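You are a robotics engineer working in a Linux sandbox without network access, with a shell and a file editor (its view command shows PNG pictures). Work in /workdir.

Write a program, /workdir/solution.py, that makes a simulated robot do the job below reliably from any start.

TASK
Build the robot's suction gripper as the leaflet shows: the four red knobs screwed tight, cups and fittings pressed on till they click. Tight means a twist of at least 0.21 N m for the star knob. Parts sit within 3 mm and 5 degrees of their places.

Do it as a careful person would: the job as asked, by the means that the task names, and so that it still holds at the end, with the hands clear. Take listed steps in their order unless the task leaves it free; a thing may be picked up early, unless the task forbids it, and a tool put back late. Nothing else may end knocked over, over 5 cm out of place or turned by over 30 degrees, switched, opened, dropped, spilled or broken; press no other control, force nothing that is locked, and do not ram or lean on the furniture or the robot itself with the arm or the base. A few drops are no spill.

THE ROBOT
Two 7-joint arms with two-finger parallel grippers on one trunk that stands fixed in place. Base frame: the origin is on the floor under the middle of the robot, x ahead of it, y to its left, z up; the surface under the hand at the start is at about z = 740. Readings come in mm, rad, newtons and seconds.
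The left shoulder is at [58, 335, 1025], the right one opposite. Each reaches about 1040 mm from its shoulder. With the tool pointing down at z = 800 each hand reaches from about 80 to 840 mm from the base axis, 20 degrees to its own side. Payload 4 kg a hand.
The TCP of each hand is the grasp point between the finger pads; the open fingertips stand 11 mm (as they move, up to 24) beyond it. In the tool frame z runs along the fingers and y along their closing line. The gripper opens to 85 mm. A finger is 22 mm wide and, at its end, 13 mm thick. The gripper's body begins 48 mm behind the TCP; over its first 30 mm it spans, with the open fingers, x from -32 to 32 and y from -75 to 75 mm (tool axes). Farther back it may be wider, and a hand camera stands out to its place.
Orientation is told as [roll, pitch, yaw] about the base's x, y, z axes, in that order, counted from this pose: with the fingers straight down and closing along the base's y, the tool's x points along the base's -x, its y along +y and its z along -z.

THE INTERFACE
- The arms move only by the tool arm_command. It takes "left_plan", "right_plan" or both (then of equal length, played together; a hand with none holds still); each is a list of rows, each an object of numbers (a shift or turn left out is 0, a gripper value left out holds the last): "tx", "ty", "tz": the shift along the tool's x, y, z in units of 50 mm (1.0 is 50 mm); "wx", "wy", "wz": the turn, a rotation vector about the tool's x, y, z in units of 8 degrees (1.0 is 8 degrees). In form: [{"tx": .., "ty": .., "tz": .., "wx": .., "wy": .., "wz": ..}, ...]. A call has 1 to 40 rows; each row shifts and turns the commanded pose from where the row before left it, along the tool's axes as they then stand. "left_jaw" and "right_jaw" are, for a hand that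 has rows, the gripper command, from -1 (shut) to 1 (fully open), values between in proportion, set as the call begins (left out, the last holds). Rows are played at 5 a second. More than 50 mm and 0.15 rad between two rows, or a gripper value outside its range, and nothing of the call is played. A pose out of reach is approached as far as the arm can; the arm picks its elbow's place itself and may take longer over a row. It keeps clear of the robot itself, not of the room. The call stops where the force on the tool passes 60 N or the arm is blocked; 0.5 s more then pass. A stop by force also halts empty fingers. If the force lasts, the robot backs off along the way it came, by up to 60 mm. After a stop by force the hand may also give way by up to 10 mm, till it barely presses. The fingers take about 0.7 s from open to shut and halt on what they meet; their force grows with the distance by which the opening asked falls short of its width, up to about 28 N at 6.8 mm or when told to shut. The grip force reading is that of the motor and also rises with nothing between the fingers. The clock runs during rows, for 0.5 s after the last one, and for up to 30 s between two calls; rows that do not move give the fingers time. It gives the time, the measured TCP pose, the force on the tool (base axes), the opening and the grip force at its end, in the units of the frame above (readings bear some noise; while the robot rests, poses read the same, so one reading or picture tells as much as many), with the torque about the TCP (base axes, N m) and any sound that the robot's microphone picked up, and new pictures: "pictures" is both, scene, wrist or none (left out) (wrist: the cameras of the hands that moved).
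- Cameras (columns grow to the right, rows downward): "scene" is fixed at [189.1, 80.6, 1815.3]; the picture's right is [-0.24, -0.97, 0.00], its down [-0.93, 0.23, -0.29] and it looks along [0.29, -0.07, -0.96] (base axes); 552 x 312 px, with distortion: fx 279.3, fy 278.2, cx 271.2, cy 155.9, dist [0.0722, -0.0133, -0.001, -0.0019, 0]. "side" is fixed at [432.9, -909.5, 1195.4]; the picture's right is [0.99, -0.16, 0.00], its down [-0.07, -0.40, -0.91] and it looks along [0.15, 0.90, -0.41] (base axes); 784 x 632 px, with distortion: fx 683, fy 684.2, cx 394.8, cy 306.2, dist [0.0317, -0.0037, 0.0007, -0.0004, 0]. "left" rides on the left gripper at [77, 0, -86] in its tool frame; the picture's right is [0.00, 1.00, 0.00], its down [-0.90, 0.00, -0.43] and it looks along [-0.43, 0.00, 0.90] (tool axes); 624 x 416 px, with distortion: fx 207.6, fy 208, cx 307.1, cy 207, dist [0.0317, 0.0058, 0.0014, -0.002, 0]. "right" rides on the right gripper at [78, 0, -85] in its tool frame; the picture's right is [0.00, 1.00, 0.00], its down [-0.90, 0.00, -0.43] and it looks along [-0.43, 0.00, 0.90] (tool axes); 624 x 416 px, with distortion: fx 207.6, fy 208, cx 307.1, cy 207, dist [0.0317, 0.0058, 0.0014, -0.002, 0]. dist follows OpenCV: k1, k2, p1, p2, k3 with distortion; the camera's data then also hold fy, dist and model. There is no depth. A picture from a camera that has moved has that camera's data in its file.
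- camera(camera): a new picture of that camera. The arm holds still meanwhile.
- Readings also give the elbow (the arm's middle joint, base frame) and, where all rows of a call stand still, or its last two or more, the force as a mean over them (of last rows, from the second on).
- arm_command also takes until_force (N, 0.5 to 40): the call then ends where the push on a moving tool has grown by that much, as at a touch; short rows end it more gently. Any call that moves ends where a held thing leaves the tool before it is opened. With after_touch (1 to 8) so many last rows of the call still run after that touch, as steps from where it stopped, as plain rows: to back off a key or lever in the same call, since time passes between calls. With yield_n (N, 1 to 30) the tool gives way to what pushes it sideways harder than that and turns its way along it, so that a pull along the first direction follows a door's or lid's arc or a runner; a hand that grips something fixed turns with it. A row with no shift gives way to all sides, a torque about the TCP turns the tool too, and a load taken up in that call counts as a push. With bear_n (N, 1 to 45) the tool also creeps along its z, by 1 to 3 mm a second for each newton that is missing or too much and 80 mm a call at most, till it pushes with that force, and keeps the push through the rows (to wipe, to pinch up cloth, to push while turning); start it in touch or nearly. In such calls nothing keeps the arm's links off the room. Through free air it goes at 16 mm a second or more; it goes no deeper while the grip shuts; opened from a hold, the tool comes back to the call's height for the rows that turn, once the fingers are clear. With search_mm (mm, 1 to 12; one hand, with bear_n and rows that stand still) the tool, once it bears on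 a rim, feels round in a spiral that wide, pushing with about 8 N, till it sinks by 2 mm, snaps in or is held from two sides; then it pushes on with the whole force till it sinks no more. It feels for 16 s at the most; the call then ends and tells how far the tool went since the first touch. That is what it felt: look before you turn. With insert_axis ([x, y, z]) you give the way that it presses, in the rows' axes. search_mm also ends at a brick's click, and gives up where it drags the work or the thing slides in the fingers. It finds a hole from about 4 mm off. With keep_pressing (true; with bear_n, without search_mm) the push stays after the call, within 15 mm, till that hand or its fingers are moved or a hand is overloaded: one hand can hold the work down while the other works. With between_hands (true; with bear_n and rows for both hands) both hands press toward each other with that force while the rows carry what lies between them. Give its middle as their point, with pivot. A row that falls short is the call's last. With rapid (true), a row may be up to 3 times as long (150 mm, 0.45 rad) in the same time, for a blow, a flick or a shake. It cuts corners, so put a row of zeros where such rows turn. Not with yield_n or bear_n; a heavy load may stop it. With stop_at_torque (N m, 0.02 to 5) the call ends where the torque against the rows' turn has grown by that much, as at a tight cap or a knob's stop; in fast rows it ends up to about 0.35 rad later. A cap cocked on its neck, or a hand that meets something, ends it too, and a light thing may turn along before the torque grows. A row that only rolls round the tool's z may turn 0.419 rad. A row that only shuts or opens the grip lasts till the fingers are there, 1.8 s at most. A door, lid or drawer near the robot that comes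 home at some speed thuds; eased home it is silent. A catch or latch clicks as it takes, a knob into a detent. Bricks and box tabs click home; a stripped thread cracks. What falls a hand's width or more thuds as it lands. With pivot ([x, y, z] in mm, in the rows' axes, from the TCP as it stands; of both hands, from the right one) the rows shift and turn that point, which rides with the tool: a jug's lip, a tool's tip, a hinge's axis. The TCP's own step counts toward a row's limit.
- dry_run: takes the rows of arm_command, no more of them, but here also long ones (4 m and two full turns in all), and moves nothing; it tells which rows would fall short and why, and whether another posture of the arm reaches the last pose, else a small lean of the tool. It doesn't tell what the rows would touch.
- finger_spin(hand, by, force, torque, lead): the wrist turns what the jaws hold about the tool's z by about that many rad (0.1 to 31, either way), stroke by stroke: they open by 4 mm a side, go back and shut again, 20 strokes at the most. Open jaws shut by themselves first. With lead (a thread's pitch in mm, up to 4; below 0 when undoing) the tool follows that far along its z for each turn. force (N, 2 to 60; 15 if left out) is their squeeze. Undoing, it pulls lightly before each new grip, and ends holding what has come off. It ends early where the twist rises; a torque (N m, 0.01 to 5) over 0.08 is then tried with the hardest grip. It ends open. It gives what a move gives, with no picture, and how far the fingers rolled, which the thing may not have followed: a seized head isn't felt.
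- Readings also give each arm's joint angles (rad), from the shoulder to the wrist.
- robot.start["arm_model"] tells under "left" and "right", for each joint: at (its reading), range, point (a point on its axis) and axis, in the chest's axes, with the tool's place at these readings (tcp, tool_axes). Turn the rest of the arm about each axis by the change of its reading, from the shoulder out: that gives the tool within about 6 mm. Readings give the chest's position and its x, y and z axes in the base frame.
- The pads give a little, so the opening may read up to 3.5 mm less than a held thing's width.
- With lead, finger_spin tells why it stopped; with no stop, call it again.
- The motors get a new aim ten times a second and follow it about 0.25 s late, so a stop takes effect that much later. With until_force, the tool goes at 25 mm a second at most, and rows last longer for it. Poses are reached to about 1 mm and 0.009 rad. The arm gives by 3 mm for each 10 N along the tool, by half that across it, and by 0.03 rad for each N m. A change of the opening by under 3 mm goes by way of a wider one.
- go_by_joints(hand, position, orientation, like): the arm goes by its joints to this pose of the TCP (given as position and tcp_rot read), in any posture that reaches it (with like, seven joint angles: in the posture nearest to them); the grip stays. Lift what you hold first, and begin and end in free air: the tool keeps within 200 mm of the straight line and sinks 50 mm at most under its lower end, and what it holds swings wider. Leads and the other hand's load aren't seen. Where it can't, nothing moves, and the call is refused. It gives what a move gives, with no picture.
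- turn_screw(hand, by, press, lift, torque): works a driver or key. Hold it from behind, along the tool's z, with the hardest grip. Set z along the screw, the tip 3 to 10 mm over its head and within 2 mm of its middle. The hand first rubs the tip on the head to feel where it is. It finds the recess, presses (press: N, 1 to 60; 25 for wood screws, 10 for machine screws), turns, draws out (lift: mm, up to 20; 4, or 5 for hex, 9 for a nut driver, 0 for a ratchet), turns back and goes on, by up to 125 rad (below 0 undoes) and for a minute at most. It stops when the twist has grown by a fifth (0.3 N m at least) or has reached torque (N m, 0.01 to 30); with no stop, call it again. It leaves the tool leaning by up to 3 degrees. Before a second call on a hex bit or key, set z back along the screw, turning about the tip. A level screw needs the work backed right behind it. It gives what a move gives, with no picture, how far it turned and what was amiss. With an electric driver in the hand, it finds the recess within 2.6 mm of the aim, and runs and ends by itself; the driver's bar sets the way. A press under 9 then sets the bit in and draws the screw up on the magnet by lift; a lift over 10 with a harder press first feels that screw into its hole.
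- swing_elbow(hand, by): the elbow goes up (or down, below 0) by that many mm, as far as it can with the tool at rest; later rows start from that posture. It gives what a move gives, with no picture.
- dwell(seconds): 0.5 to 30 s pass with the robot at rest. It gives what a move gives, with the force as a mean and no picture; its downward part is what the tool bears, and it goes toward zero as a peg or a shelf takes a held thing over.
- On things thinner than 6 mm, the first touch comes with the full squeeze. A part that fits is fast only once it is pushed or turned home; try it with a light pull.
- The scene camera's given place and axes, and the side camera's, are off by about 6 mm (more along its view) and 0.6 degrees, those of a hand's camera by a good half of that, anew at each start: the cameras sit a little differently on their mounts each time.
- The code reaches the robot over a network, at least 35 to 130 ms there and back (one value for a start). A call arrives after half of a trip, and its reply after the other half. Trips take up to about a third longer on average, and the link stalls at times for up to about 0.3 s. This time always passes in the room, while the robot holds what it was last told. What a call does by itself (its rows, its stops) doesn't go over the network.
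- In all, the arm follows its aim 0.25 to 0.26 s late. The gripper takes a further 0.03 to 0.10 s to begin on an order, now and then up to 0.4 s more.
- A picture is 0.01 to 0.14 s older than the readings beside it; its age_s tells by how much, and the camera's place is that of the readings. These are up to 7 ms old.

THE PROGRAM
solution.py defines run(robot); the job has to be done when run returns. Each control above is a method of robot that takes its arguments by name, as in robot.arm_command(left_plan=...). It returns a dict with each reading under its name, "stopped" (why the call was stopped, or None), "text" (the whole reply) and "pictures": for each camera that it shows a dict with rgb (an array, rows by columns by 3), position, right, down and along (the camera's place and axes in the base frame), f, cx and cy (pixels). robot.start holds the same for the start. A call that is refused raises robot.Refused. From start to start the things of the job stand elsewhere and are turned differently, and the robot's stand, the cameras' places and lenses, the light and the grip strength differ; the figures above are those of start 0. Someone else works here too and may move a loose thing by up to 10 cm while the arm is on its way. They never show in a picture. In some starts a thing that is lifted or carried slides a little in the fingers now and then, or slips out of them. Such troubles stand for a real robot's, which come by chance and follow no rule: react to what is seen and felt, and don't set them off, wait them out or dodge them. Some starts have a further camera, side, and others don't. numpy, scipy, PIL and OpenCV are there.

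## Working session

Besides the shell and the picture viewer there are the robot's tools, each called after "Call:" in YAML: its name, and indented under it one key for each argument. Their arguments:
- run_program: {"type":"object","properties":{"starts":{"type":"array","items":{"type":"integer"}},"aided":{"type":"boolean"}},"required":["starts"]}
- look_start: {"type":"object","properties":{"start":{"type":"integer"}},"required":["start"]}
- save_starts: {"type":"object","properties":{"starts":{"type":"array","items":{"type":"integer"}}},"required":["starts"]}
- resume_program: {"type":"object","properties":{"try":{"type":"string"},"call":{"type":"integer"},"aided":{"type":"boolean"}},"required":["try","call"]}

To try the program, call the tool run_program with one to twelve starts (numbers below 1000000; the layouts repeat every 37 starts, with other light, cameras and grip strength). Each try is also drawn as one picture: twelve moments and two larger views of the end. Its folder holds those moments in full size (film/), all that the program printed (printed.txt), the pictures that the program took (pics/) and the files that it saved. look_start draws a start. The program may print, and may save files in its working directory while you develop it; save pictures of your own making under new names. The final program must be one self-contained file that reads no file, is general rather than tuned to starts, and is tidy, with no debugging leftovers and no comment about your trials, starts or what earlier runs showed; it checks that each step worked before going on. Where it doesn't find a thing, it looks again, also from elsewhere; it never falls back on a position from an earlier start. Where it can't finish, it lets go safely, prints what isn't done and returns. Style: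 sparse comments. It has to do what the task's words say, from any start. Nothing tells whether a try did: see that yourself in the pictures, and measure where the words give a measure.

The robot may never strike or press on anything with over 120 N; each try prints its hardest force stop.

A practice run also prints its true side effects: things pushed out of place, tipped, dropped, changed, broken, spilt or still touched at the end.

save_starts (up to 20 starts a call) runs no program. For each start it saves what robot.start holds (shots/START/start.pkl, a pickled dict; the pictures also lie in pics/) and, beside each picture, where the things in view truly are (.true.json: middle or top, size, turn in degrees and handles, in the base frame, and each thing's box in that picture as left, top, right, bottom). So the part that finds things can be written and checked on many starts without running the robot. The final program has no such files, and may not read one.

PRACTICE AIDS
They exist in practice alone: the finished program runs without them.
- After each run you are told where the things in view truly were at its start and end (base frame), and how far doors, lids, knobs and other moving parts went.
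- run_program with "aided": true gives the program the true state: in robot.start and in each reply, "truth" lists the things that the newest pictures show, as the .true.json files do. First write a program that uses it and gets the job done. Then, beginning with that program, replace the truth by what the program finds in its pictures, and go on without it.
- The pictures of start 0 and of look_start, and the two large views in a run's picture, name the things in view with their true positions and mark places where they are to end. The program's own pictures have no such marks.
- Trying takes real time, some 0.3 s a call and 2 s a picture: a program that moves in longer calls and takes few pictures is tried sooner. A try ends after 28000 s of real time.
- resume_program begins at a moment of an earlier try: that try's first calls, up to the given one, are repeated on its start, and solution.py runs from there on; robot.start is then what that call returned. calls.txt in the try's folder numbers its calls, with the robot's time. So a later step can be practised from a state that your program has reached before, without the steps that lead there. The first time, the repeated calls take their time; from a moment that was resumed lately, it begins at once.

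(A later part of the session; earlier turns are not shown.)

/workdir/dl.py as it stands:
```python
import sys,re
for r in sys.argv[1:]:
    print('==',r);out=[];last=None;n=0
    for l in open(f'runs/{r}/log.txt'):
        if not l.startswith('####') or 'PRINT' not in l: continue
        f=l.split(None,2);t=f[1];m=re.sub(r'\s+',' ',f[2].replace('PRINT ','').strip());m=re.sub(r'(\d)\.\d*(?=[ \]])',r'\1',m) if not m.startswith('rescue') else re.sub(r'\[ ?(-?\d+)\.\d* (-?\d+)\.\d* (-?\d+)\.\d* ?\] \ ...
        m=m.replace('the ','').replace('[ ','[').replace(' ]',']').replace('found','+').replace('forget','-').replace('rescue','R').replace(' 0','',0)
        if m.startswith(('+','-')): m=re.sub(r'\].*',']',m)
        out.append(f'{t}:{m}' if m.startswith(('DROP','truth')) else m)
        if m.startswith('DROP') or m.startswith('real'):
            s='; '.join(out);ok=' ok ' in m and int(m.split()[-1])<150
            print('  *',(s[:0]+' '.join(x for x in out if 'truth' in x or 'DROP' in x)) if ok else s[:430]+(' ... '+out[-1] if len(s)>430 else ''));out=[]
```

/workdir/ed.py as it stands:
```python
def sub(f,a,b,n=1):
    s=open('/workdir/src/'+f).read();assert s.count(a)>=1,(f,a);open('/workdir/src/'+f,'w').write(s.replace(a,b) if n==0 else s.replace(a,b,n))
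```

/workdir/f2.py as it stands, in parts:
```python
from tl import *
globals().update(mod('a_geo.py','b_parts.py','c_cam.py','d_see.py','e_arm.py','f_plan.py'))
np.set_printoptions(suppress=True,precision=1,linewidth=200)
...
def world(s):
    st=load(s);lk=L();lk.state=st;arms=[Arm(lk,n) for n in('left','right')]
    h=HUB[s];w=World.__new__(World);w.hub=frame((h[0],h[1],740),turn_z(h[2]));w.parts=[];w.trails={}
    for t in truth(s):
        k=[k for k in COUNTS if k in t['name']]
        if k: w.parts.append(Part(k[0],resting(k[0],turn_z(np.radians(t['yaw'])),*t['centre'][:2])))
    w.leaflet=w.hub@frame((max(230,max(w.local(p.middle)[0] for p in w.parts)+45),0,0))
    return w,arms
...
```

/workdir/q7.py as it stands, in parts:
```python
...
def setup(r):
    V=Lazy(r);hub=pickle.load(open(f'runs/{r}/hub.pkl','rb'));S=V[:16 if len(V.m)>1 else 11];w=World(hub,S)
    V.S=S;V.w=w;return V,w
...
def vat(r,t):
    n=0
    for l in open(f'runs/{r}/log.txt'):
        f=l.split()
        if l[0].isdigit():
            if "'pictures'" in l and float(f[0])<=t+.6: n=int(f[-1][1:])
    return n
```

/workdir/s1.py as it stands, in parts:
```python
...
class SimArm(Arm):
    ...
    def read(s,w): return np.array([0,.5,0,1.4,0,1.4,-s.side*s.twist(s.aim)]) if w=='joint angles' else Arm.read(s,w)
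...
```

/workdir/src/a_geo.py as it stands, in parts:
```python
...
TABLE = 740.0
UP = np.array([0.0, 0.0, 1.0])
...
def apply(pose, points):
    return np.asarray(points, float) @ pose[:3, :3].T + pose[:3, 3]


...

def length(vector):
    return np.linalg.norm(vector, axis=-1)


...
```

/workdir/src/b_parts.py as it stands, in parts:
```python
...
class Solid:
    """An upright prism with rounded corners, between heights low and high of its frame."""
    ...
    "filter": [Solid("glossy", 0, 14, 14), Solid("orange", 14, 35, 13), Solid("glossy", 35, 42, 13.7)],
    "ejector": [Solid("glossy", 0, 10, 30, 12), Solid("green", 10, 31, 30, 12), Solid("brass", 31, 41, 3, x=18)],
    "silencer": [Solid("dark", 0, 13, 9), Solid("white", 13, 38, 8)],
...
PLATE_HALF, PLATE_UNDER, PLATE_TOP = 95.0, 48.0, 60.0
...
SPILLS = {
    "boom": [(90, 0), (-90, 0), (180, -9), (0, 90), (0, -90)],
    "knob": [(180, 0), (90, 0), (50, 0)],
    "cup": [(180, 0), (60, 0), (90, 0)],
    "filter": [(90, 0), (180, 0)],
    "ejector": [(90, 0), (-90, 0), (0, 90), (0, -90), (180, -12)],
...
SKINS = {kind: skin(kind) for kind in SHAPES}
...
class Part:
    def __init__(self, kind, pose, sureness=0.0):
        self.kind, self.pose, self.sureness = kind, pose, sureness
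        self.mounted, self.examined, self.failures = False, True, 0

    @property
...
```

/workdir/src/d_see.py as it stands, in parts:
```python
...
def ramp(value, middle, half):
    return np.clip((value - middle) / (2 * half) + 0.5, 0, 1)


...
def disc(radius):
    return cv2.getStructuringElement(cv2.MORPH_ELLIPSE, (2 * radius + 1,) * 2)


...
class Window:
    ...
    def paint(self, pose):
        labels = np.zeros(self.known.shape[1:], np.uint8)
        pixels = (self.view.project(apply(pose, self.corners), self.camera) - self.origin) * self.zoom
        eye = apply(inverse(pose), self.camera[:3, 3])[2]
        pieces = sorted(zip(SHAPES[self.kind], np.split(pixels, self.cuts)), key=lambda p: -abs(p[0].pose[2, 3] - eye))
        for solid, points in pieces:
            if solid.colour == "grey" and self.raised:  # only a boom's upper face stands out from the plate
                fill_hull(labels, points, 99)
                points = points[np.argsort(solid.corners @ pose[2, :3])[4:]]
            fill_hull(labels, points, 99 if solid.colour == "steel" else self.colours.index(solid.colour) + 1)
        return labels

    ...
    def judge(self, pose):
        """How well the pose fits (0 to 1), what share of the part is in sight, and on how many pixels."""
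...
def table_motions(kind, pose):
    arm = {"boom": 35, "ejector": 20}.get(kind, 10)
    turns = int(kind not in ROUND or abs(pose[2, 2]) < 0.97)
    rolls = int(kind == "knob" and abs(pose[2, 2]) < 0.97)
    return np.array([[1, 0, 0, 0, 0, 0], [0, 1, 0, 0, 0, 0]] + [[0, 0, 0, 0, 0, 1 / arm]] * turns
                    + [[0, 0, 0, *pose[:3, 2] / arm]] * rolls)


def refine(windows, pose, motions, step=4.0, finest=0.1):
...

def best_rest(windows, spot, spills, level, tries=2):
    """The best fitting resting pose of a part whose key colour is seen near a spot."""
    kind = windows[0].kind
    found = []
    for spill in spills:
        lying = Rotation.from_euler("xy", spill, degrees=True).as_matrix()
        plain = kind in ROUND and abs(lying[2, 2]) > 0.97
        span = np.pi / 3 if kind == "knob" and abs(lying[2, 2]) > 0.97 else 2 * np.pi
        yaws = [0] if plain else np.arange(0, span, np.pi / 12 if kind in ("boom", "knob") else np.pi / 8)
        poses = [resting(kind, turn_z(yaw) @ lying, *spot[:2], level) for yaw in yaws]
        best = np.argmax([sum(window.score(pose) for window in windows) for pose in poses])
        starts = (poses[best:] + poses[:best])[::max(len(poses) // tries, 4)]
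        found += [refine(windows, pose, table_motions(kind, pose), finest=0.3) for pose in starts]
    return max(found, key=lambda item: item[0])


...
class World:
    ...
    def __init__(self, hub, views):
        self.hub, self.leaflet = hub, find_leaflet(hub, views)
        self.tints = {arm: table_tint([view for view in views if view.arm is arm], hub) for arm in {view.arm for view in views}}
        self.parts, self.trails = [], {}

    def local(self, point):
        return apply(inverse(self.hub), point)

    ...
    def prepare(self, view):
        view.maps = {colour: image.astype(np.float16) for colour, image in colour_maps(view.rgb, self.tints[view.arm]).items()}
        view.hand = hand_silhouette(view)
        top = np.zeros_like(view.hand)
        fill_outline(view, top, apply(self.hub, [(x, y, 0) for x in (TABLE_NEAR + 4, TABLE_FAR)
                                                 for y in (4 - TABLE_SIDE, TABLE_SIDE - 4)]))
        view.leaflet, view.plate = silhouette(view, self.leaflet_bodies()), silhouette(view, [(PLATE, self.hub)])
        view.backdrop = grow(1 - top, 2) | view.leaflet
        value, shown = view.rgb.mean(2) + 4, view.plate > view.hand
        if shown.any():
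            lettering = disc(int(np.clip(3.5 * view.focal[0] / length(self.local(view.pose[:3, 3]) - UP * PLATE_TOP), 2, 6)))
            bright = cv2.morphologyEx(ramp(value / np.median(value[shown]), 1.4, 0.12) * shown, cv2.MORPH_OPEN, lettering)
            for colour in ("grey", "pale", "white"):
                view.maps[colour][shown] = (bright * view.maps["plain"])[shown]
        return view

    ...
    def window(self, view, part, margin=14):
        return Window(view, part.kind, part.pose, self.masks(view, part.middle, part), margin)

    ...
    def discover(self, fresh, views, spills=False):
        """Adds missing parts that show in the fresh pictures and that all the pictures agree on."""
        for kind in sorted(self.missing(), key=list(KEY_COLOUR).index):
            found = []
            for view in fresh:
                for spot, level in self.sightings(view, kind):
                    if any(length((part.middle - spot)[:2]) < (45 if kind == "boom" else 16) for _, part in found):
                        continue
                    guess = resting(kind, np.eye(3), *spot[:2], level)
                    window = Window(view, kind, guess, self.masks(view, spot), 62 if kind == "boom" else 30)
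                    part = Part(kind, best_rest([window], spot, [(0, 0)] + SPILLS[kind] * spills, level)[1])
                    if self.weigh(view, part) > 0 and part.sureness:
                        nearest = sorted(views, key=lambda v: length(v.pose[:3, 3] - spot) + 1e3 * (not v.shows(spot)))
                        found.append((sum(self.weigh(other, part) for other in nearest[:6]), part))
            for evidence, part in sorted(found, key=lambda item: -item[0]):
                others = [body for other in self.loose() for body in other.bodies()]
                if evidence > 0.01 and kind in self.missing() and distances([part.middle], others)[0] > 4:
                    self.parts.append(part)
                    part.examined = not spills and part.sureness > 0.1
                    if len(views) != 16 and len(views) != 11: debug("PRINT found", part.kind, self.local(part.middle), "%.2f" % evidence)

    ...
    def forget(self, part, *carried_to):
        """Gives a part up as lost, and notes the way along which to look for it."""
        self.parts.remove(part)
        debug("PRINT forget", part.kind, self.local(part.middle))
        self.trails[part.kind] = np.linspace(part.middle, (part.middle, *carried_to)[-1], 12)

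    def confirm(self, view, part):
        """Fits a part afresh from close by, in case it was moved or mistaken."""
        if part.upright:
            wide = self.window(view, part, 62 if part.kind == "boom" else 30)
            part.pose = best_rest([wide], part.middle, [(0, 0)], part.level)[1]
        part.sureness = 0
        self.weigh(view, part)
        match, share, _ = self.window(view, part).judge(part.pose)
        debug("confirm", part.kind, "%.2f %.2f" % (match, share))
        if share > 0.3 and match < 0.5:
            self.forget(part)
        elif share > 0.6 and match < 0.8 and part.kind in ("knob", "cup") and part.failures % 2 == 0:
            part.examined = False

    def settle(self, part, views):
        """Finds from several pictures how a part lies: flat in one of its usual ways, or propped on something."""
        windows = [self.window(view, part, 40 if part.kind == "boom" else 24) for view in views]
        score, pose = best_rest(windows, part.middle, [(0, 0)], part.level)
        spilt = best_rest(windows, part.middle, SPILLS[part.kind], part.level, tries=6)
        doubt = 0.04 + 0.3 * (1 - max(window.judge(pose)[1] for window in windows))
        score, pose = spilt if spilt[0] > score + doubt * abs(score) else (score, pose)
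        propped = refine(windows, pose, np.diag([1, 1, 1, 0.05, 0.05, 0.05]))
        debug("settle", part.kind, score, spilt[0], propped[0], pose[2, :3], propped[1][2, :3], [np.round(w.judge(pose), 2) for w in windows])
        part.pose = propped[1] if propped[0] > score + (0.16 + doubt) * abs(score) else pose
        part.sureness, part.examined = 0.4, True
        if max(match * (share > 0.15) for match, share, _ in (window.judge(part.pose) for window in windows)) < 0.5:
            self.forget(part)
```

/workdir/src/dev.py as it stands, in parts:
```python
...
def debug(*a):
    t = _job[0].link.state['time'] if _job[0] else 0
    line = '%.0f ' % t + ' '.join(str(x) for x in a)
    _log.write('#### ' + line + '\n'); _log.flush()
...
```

```bash
cd /workdir; cat > lg.sh <<'E'
# lg.sh run t0 [n]
grep '^####' runs/$1/log.txt | awk -v a=$2 '$2>=a' | grep -v 'truth-in\|in-hand\|slid [a-z]* [-0-9]\|confirm' | cut -c6- | sed -E 's/\[array.*//; s/(\.[0-9])[0-9]+/\1/g; s/  +/ /g; s/PRINT //; s/; trying again//; s/\[0\. 0\. 0\.\]//; s/step [a-z]+ /> /; s/\[ /[/g; s/ \]/]/g; s/the //' | cut -c1-110 | head -${3:-30}
E
for k in cup filter ejector silencer sensor; do echo -n "$k: "; cat runs/02[13]_*/log.txt | grep '^####' | awk -v k=$k '/ pick /{c=$4} c==k && / touch /{gsub(/[][]/," "); printf " %.0f",$6; t=$2} c==k && / press /{printf "(%d%s)",$2-t, /pop/?"P":/snap/?"":"N"; t=$2}'; echo; done; T=$(grep 'step ejector' runs/023_start112/log.txt | head -1 | cut -d' ' -f2); sh lg.sh 023_start112 $T 16;  T=$(grep 'step ejector' runs/023_start113/log.txt | head -1 | cut -d' ' -f2); echo; sh lg.sh 023_start113 $T 22
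```

```text
cup:  10(4) 0 -0 -0 -0 7(3) 8(2) -0 -2(11N)(1N) 0 -0 -0 10(3) -0 7(2) -0 -3(19N)(2N) 8(3) 10(7) -0 -0 -0 9(3) -0 0 9(2) -0 8(3) 0 8(3) 8(3) -0 -0 9(15N)(2N) 9(4) 6(3) 8(3) 8(3) 7(2) 8(3) 8(3) 8(3) -0 8(2) -0 8(3) 0 8(3) 8(2) 8(2)
filter:  9(2) 0 0 10(3) -0 -0 1 0 0 0 0
ejector:  9(18N) 9(16N) 9(17N) 9(17N) 9(17N) 9(17N) 9(17N) 9(17N) 9(17N) 9(17N) 9(17N) 9(17N) 9(18N)(2N) 9(4) 0 7(3) 9(5) 9(7) 9(5) -0 1(3) 9(4)
silencer:  12(17N) 12(17N) 12(17N) 12(18N) 12(18N) -3(18N)(2N) 2 1 10(17N) 1 1 1(18P)(1P) 2(18P)(1P) 1
sensor:  -0 -0 -0 -0 0 0
2740 mounted filter 0.6 0.0
2740 > ejector [278.1 -280.5 20.5] blocked 0
2744 pick ejector left cost 3.3 lean 0 
2760 ejector slid in the fingers.
2767 forget ejector [276.8 -281.8 20.5]
2767 ejector slipped out of the fingers.
2772 found ejector [1.4 250.2 20.5] 0.2
2782 settle ejector 4320.6 2043.4 4819.3 [0. 0. 1.] [0.0 -0.0 1.] 
2782 > ejector [3.0 249.0 20.5] blocked 0
2787 pick ejector left cost 3.3 lean 0 
2807 touch [-0.1 -2.1 -0.0] [-0.3 -1.3 -1.7]
2811 mounted ejector 0.9 0.9
2811 > silencer [141.1 -174.4 19.] blocked 0
2816 pick silencer left cost 0.0 lean 0 
2836 touch [-0.1 0.2 1.7] [1.8 0.4 -1.4]
2854 press [-6.2 0.7 2.1] ['heard: snap, pop']

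1780 mounted filter 0.5 0.0
1780 DROP filter ok 46
1780 > ejector [-110.6 -224.1 20.5] blocked 0
1784 pick ejector right cost 3.9 lean 0 
1798 DROP ejector [-21.1 -55.7 171.4]
1802 forget ejector [-109.7 -225.9 20.5]
1802 ejector slipped out of the fingers.
1808 found ejector [23.7 -5.2 72.] 0.0
1816 forget ejector [24.7 -6.5 72.]
1821 found ejector [24.2 -7.7 72.] 0.1
1830 settle ejector 1999.1 1999.1 2148.3 [0. -1. 0.] [-0.0 -0.9 -0.1] 
1830 > ejector [25.9 -6.9 72.] blocked 1
1842 pick ejector left cost 9.0 lean 20 [-35. -60.6 0.]
1844 ejector is not as it was.
1849 > ejector [26.5 -7.6 72.] blocked 1
1856 pick ejector right cost 8.3 lean 0 [-25.8 96.5 0.]
1858 forget ejector [26.5 -7.6 72.]
1858 ejector is not as it was.
1860 found ejector [13.6 -29.1 76.9] 0.0
1872 settle ejector 2483.7 2483.7 2572.9 [0. -1. 0.] [-0.0 -1. -0.0] 
1872 > ejector [26.5 -7.0 72.] blocked 1
1878 pick ejector right cost 9.7 lean 0 [-35. -60.6 0.]
```

```bash
cd /workdir; sh lg.sh 023_start113 1878 14; python q20.py 023_start113,1830,ejector 023_start113,1872,ejector 023_start101,1738,silencer 023_start136,1596,silencer 2>&1 | cut -c1-200 | grep -v settle
```

```text
1878 pick ejector right cost 9.7 lean 0 [-35. -60.6 0.]
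1879 forget ejector [26.5 -7.0 72.]
1879 ejector is not as it was.
1890 found ejector [-2.8 26.0 76.9] 0.0
1901 settle ejector 2357.9 2357.9 3259.2 [0. -1. 0.] [-0.1 -0.9 0.0] 
1901 > ejector [25.3 -6.9 73.0] blocked 1
1908 pick ejector right cost 11.0 lean 8 [-25. 43.3 0.]
1909 forget ejector [25.3 -6.9 73.0]
1909 ejector is not as it was.
1913 found ejector [21.5 -2.7 72.] 0.1
1922 settle ejector 696.8 696.8 896.7 [0. -1. 0.] [0.0 -0.9 0.2] 
1922 > ejector [25.7 -9.7 74.9] blocked 1
1928 pick ejector right cost 9.9 lean 5 [-19.3 5.1 0.]
1940 ejector was not gripped.
023_start113,1830,ejector 188 true [ 23.06 -11.03  75.  ] 111 got [26.3  -6.49 72.  ] 90 True
023_start113,1872,ejector 193 true [ 23.06 -11.03  75.  ] 111 got [26.58 -6.96 72.  ] 90 True
023_start101,1738,silencer 174 true [  59.05 -104.91    9.  ] 91 got [  57.77 -104.15    8.73] 92 True
023_start136,1596,silencer 149 true [65.17 23.85 69.  ] 91 got [63.7  22.86 72.98] 73 True
```

View /workdir/v/a.png

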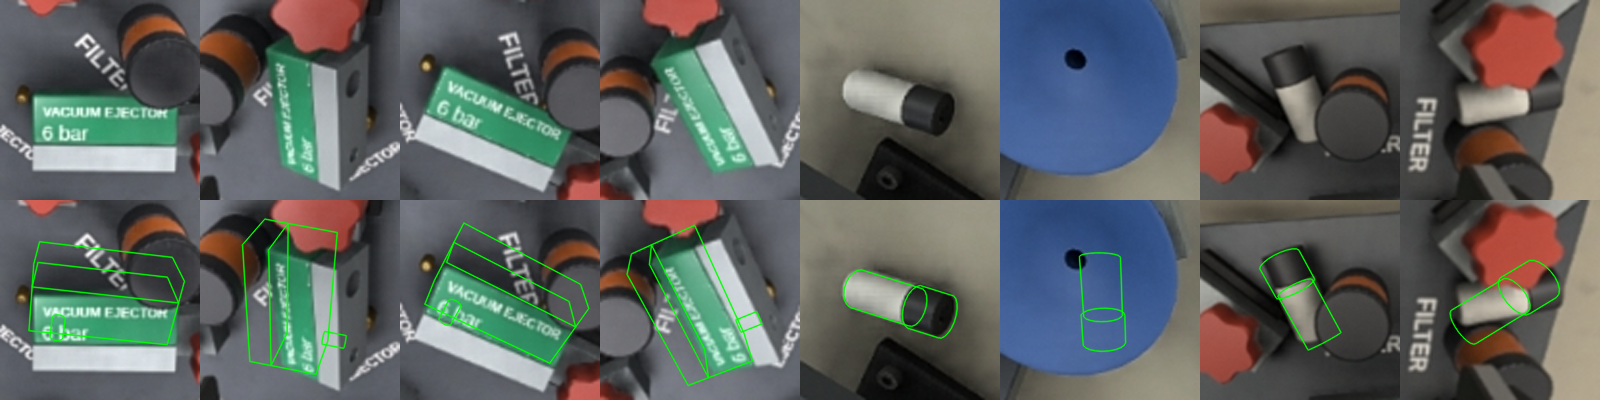

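```bash
cd /workdir; python dl.py 023_start109 | head -0; grep -n 'DROP' runs/023_start109/log.txt | cut -c1-80; T=$(grep 'DROP boom \[' runs/023_start109/log.txt | tail -1 | cut -d' ' -f2); sh lg.sh 023_start109 $T 46 | awk '{printf "%s | ", $0} NR%2==0{print ""}'
```

```text
195:#### 318 PRINT DROP boom [ 86.73  86.73 132.16]
271:#### 407 PRINT DROP boom ok 87
319:#### 460 PRINT DROP boom [-86.77 126.38 133.84]
460 DROP boom [-86.7 126.3 133.8] | 464 forget boom [-79.8 462.2 9.4] | 
464 boom slipped out of the fingers. | 469 found boom [-87.9 108.9 16.1] 0.2 | 
475 forget boom [-87.9 108.9 16.1] | 489 found boom [-24.5 123.2 11.] 0.1 | 
496 forget boom [-24.5 123.2 11.] | 511 found boom [-92.4 113.8 16.1] 0.3 | 
524 settle boom 924.8 924.8 4335.1 [0.1 0. -0.9] [-0.5 0.3 -0.8]  | 524 > boom [-77.9 116.9 53.9] blocked 1 | 
534 pick boom left cost 4.1 lean 32  | 536 boom is not as it was. | 
543 > boom [-74.6 119.2 53.9] blocked 1 | 551 pick boom left cost 4.1 lean 32  | 
553 boom is not as it was. | 553 > boom [108.3 418.3 9.4] blocked 2 | 
559 pick boom left cost 0.8 lean 0  | 570 boom was not gripped. | 
581 forget boom [105.6 416.7 9.4] | 590 found boom [190. 385.0 9.4] 0.2 | 
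598 settle boom 9283.4 6132.5 9370.8 [0. 0. 1.] [-0.0 0.0 1.]  | 598 > boom [190.4 384.4 9.4] blocked 2 | 
604 pick boom left cost 0.8 lean 0  | 630 > boom [-69.9 119.7 53.9] blocked 1 | 
641 pick boom right cost 4.2 lean 32  | 643 boom is not as it was. | 
643 > boom [166.2 448.4 9.4] blocked 2 | 653 pick boom left cost 0.7 lean 0  | 
678 > boom [164.3 450.9 9.4] blocked 2 | 680 pick boom left cost 0.7 lean 0  | 
704 > boom [164.6 450.5 9.4] blocked 2 | 706 pick boom left cost 0.7 lean 0  | 
730 > boom [164.6 449.6 9.4] blocked 2 | 732 pick boom left cost 0.7 lean 0  | 
755 > boom [165.6 449.3 9.4] blocked 2 | 757 pick boom left cost 0.7 lean 0  | 
781 > boom [165.2 450.1 9.4] blocked 2 | 783 pick boom left cost 0.7 lean 0  | 
807 > boom [165.3 450.9 9.4] blocked 2 | 809 pick boom left cost 0.7 lean 0  | 
833 > boom [164.3 449.8 9.4] blocked 2 | 835 pick boom left cost 0.7 lean 0  | 
859 > boom [163.8 449.4 9.4] blocked 2 | 861 pick boom left cost 0.7 lean 0  | 
884 > boom [164.9 449.9 9.4] blocked 2 | 886 pick boom left cost 0.7 lean 0  | Exception ignored on flushing sys.stdout:
BrokenPipeError: [Errno 32] Broken pipe
```

```bash
cd /workdir; sh lg.sh 023_start109 1000 400 | grep -v '> boom \[16\|cost 0.7' | head -14; python q20.py 023_start109,524,boom 023_start109,536,boom 2>&1 | cut -c1-200 | grep -v settle; for r in 112:2 118:2 ; do T=$(grep 'DROP boom \[' runs/023_start${r%:*}/log.txt | sed -n ${r#*:}p | cut -d' ' -f2); echo == $r; sh lg.sh 023_start${r%:*} $T 34 | awk '{printf "%s | ", $0} NR%2==0{print ""}'; done
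```

```text
1908 Stopping: a boom could not be fitted.
1911 Not fitted: boom, boom, knob, knob, knob, knob, cup, cup, cup, cup, filter, ejector, silencer, sensor.
1911 real 2109 sim 1911 cpu 363
023_start109,524,boom 66 true [-79.98 144.42  44.  ] 35 got [-76.54 113.26  49.87] 144 True
023_start109,536,boom 67 true [-79.98 144.42  44.  ] 35 got [-90.   135.67  17.11] 128 True
== 112:2
338 DROP boom [-129.7 226.1 134.4] | 344 forget boom [-143.6 297.4 9.4] | 
344 boom slipped out of the fingers. | 349 found boom [-76.6 253.7 9.4] 0.2 | 
356 settle boom 8498.0 5190.6 8680.3 [0. 0. 1.] [0.0 -0.1 0.9]  | 356 > boom [-75.4 253.0 9.4] blocked 1 | 
362 pick boom left cost 1.2 lean 0  | 384 > boom [172.9 192.1 9.4] blocked 0 | 
387 pick boom left cost 1.0 lean 0  | 407 touch [0.7 -0.6 24.3] [0.6 -0.2 0.9] | 
415 touch [-0.6 0.9 -0.7] [-1.4 1.9 3.9] | 420 mounted boom 0.4 0.5 | 
420 forget boom [-79.2 79.2 69.3] | 420 boom did not stay in its place. | 
429 found boom [-90.3 86.7 69.4] 0.2 | 441 settle boom 405.3 405.3 467.8 [-1. 0. 0.] [-1. 0.0 -0.]  | 
441 > boom [-101.5 102.9 115.] blocked 1 | 453 pick boom left cost 3.5 lean 40  | 
464 boom was not gripped. | 477 forget boom [-101.5 102.9 115.] | 
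480 found boom [-63.5 61.9 69.4] 0.0 | 486 forget boom [-63.5 61.9 69.4] | 
495 found boom [-80.5 80.6 69.4] 0.1 | 506 settle boom 233.1 233.1 242.4 [-1. 0. 0.] [-1. 0. 0.0]  | 
506 forget boom [-100.1 94.3 115.] | 514 found boom [28.6 -453.8 11.] 0.0 | 
522 forget boom [28.6 -453.8 11.] | 541 found boom [-141.6 112.0 9.4] 0.0 | 
547 forget boom [-141.6 112.0 9.4] | 559 found boom [-83.2 130.5 11.] 0.3 | 
573 settle boom 5969.8 5969.8 6358.1 [0. 1. 0.] [-0.0 0.9 0.1]  | 573 > boom [-84.3 131.6 11.] blocked 1 | 
582 pick boom left cost 4.1 lean 70  | 585 boom is not as it was. | 
== 118:2
347 DROP boom [-8.4 35.9 157.9] | 352 forget boom [198.6 333.5 9.3] | 
352 boom slipped out of the fingers. | 359 found boom [-15.0 20.8 71.] 0.3 | 
368 settle boom 4259.3 4259.3 4321.1 [0. -1. 0.] [0.0 -1. -0.0]  | 368 > boom [-14.0 20.5 71.] blocked 1 | 
374 pick boom left cost 3.5 lean 30  | 420 forget boom [187.1 349.8 55.] | 
427 found boom [189.9 351.1 55.] 0.2 | 438 forget boom [189.9 351.1 55.] | 
446 found boom [187.3 350.3 55.] 0.2 | 452 forget boom [187.3 350.3 55.] | 
462 found boom [-80.3 -12.2 71.] 0.0 | 467 forget boom [-80.3 -12.2 71.] | 
642 no boom was found. | 690 found boom [187.1 350.7 55.] 0.3 | 
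704 settle boom 481.5 481.5 524.3 [-1. 0. 0.] [-1. -0.0 -0.0]  | 704 > boom [186.8 350.3 55.] blocked 2 | 
712 pick boom left cost 3.2 lean 40  | 753 settle boom 7599.1 5140.5 7729.3 [0. 0. 1.] [-0.0 0.0 1.]  | 
753 > knob [-123.6 -25.5 10.] blocked 1 | 761 pick knob left cost 0.4 lean 0  | 
784 > boom [167.1 325.0 9.4] blocked 0 | 788 pick boom left cost 3.3 lean 0  | 
810 touch [-0.1 -1.1 5.5] [-0.7 0.8 0.1] | 815 touch [-0.0 -0.6 0.2] [0.1 -0.3 2.4] | 
819 mounted boom 0.8 0.6 | 819 DROP boom ok 468 | 
819 > knob [-11.7 -126.5 10.] blocked 0 | 822 pick knob left cost 1.0 lean 0  | 
845 touch [-0.1 -0.3 -0.3] [-0.3 -0.2 0.2] | 970 mounted knob 0.9 1.0 | 
970 > knob [-149.0 195.7 10.] blocked 0 | 982 pick knob right cost 0.0 lean 0  | 
```

View /workdir/v/a.png

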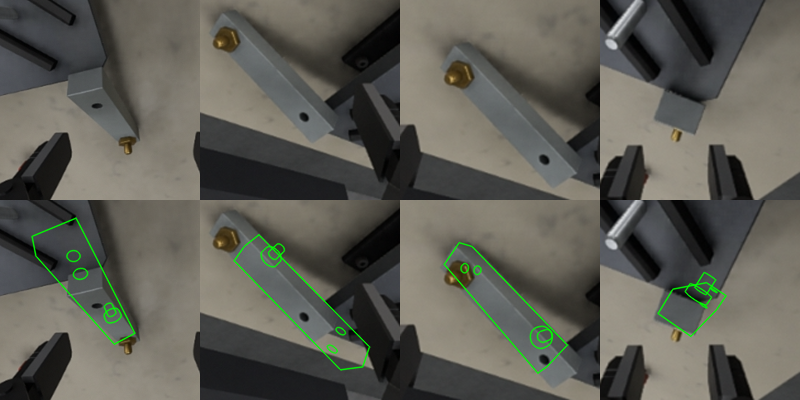

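```bash
cd /workdir; cat > q26.py <<'E'
# q26.py run,time,colour[,x0,y0,x1,y1] : picture and colour map
from q7 import *
out=[];S={}
for a in sys.argv[1:]:
    r,t,c=a.split(',')[:3];i=int(t[1:]) if t[0]=='v' else vat(r,float(t))
    if r not in S: S[r]=setup(r)
    V,w=S[r];v=V[i];m=np.stack([(v.hand|v.backdrop)*120,v.maps[c].astype(float)*255,v.maps['brass'].astype(float)*255],2).astype(np.uint8)
    out.append(np.vstack([cv2.resize(im[:340,110:510],None,fx=.85,fy=.85,interpolation=cv2.INTER_AREA) for im in (v.rgb[:,:,::-1],m)]))
cv2.imwrite('v/a.png',np.hstack(out))
E
python q26.py 023_start112,420,grey 023_start112,441,grey 023_start118,420,grey 023_start118,438,grey 023_start118,704,grey; grep -h 'mounted boom' runs/023*/log.txt | awk '{printf "%s/%s ",$5,$6}'
```

```text
0.87/0.62 0.87/0.62 0.80/0.53 0.85/0.63 0.85/0.62 0.63/0.54 0.85/0.62 0.64/0.42 0.85/0.63 0.78/0.53 0.85/0.63 0.86/0.62 0.43/0.53 0.79/0.63 0.70/0.53 0.84/0.63 0.70/0.53 0.71/0.54 0.85/0.63 0.86/0.53 0.85/0.63 0.81/0.47 0.85/0.63 0.85/0.58 0.87/0.63 0.70/0.53 0.82/0.62 0.86/0.63 0.86/0.62 0.81/0.54 0.73/0.54 
```

View /workdir/v/a.png

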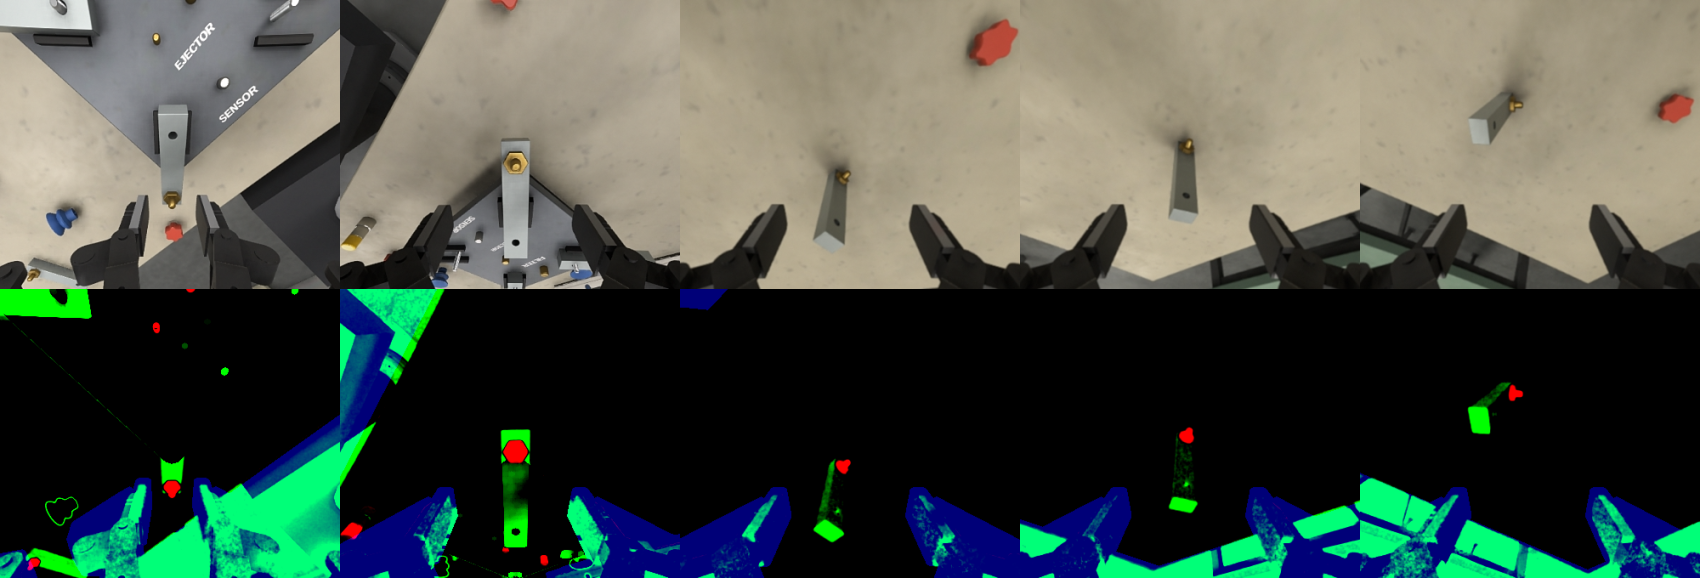

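```bash
cd /workdir; cat > e5.py <<'E'
from ed import sub
sub('b_parts.py','"ejector": [Solid("glossy", 0, 10, 30, 12)','"ejector": [Solid("grey", 0, 10, 30, 12)')
sub('b_parts.py','''    "boom": [(90, 0), (-90, 0), (180, -9), (0, 90), (0, -90)],''','''    "boom": [(90, 0), (-90, 0), (180, -9), (0, 90), (0, -90), *itertools.product((0, 90, 180, -90), (38, -38))],''')
sub('b_parts.py','''        self.mounted, self.examined, self.failures = False, True, 0
''','''        self.mounted, self.examined, self.failures, self.moves = False, True, 0, 0
''')
sub('d_see.py','''            if solid.colour == "grey" and self.raised:  # only a boom's upper face stands out from the plate
''','''            if solid.colour == "grey" and (self.raised or abs(pose[2, 0]) > 0.9):  # only the upper face stands out
''')
sub('d_see.py','''        value, shown = view.rgb.mean(2) + 4, view.plate > view.hand
        if shown.any():
            lettering = disc(int(np.clip(3.5 * view.focal[0] / length(self.local(view.pose[:3, 3]) - UP * PLATE_TOP), 2, 6)))
            bright = cv2.morphologyEx(ramp(value / np.median(value[shown]), 1.4, 0.12) * shown, cv2.MORPH_OPEN, lettering)
''','''        value, shown = view.rgb.mean(2), view.plate > view.hand
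        if shown.any():  # on the plate, light grey is what is brighter than its surroundings and wider than lettering
            scale = np.clip(view.focal[0] / length(self.local(view.pose[:3, 3]) - UP * PLATE_TOP), 0.6, 1.8)
            around = cv2.medianBlur(np.where(shown, value, np.median(value[shown])).astype(np.uint8), 2 * int(50 * scale) + 1)
            bright = cv2.morphologyEx(ramp((value + 4) / (around + 4.0), 1.27, 0.08) * shown, cv2.MORPH_OPEN, disc(int(3.5 * scale)))
''')
s=open('src/d_see.py').read()
s=s.replace('''def best_rest(windows, spot, spills, level, tries=2):
    """The best fitting resting pose of a part whose key colour is seen near a spot."""''','''def best_rests(windows, spot, spills, level, tries=2):
    """For each way to lie, the best score and pose of a part that is seen near a spot; the best of all first."""''')
s=s.replace('''        found += [refine(windows, pose, table_motions(kind, pose), finest=0.3) for pose in starts]
    return max(found, key=lambda item: item[0])''','''        found.append(max((refine(windows, pose, table_motions(kind, pose), finest=0.3) for pose in starts), key=first))
    return sorted(found, key=first, reverse=True)''')
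s=s.replace('best_rest([window], spot, [(0, 0)] + SPILLS[kind] * spills, level)[1]','best_rests([window], spot, [(0, 0)] + SPILLS[kind] * spills, level)[0][1]')
s=s.replace('best_rest([wide], part.middle, [(0, 0)], part.level)[1]','best_rests([wide], part.middle, [(0, 0)], part.level)[0][1]')
a=s.index('        score, pose = best_rest(windows, part.middle, [(0, 0)], part.level)');b=s.index('        part.sureness, part.examined = 0.4, True')
s=s[:a]+'''        standing = best_rests(windows, part.middle, [(0, 0)], part.level)[0]
        spilt = best_rests(windows, part.middle, SPILLS[part.kind], part.level, tries=6)
        doubt = 0.04 + 0.3 * (1 - max(window.judge(standing[1])[1] for window in windows))
        score, pose = spilt[0] if spilt[0][0] > standing[0] + doubt * abs(standing[0]) else standing
        propped = [refine(windows, start, np.diag([1, 1, 1, 0.05, 0.05, 0.05])) for _, start in [standing] + spilt[:3]]
        needed = score + ((0.16 if part.level == TABLE else 0.04) + doubt) * abs(score)
        debug("settle", part.kind, score, spilt[0][0], max(propped, key=first)[0], pose[2, :3], max(propped, key=first)[1][2, :3], [np.round(w.judge(pose), 2) for w in windows])
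        part.pose = max([(needed, pose)] + [item for item in propped if apply(item[1], SKINS[part.kind])[:, 2].min() > part.level - 4], key=first)[1]
'''+s[b:]
open('src/d_see.py','w').write(s)
sub('a_geo.py','''def length(vector):''','''def first(items):
    return items[0]


def length(vector):''')
sub('d_see.py','''        self.parts, self.trails = [], {}
''','''        self.parts, self.trails, self.failures = [], {}, {}
''')
sub('d_see.py','''        self.trails[part.kind] = np''','''        self.failures[part.kind] = part.failures + 1
        self.trails[part.kind] = np''')
sub('d_see.py','''                    part.examined = not spills and part.sureness > 0.1
''','''                    part.examined, part.failures = not spills and part.sureness > 0.1, self.failures.pop(kind, 0)
''')
E
python e5.py; grep -n "first" src/*.py | grep -v '^src/t_\|another_first\|key=first' | cut -c1-140; sed -i 's/w.trails={}/w.trails={};w.failures={}/' s1.py f2.py
```

```text
src/a_geo.py:68:def first(items):
src/d_see.py:147:    """Whether a part that stood at its pose in the first picture has moved in the fingers by the second."""
src/d_see.py:158:    first, second = (cv2.GaussianBlur(np.log(view.rgb + 12.0), (0, 0), 0.8) for view in (before, after))
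src/d_see.py:159:    first = first[rows, columns]
src/d_see.py:166:        return np.sqrt(np.mean((terms @ np.linalg.lstsq(terms, first, rcond=None)[0] - first) ** 2))
src/d_see.py:206:    """For each way to lie, the best score and pose of a part that is seen near a spot; the best of all first."""
src/e_arm.py:70:    def path(self, goals, step=40, swing=0.13, first=None):
src/e_arm.py:72:        poses = [self.aim if first is None else first]
src/e_arm.py:73:        joint = -self.side * self.read("joint angles")[6] if first is None else 0
src/e_arm.py:116:        for first in range(0, len(poses) - 1, 40):
src/e_arm.py:117:            stretch = poses[first:first + 41]
src/f_plan.py:18:    """Where a part belongs: on the hub or on another slot's part. It first touches entry mm higher."""
src/f_plan.py:99:    """Ways to take an upright part from above straight to its slot, the best first."""
src/f_plan.py:145:    """Ways to take a part at any tilt of the hand: first to turn it nearer to upright, then to move it as it lies."""
src/f_plan.py:246:        first, start, last = poses[:, :3, 3]
src/f_plan.py:247:        ways = np.vstack([np.linspace(first, start, 9), np.linspace(start, last, 6), first + RISE]) - start
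src/f_plan.py:259:    """Clear places, the nearest first, where a held part can be set down; at first only such as suit its next move."""
src/f_plan.py:298:    """Clear ways from the arm's aim to a goal, the lowest first: up, across and down."""
src/f_plan.py:301:    def gap(first, *goals):
src/f_plan.py:302:        poses = np.array(arm.path(goals, 12, 0.1, first))
src/g_job.py:6:    first = part.failures // 2 % len(choices)
src/g_job.py:7:    return choices[first:] + choices[:first]
src/g_job.py:147:        first = self.look_at(points)
src/g_job.py:148:        views = [first, self.look_at(points, earlier=first.pose[:3, 3])]
src/g_job.py:163:        """Takes the hand to the first of the plans that the arm can carry out."""
src/g_job.py:245:        """Goes through the open slots in thought; gives the plans for the first and the parts that will be hard to get at.
src/g_job.py:247:        built, first, blocked = self.world.bodies(*waiting), None, []
src/g_job.py:259:            first = plans if first is None else first
src/g_job.py:261:        return first, blocked
src/g_job.py:292:        first, start, last = next(stroke.poses for stroke in strokes if stroke.plan is plan) @ inverse(plan.hold) @ self.he
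src/g_job.py:293:        self.go(arm, shifted(first, UP * 20))
src/g_job.py:296:        arm.move(first)
src/g_job.py:304:        arm.move(first, step=10, until_force=6)
```

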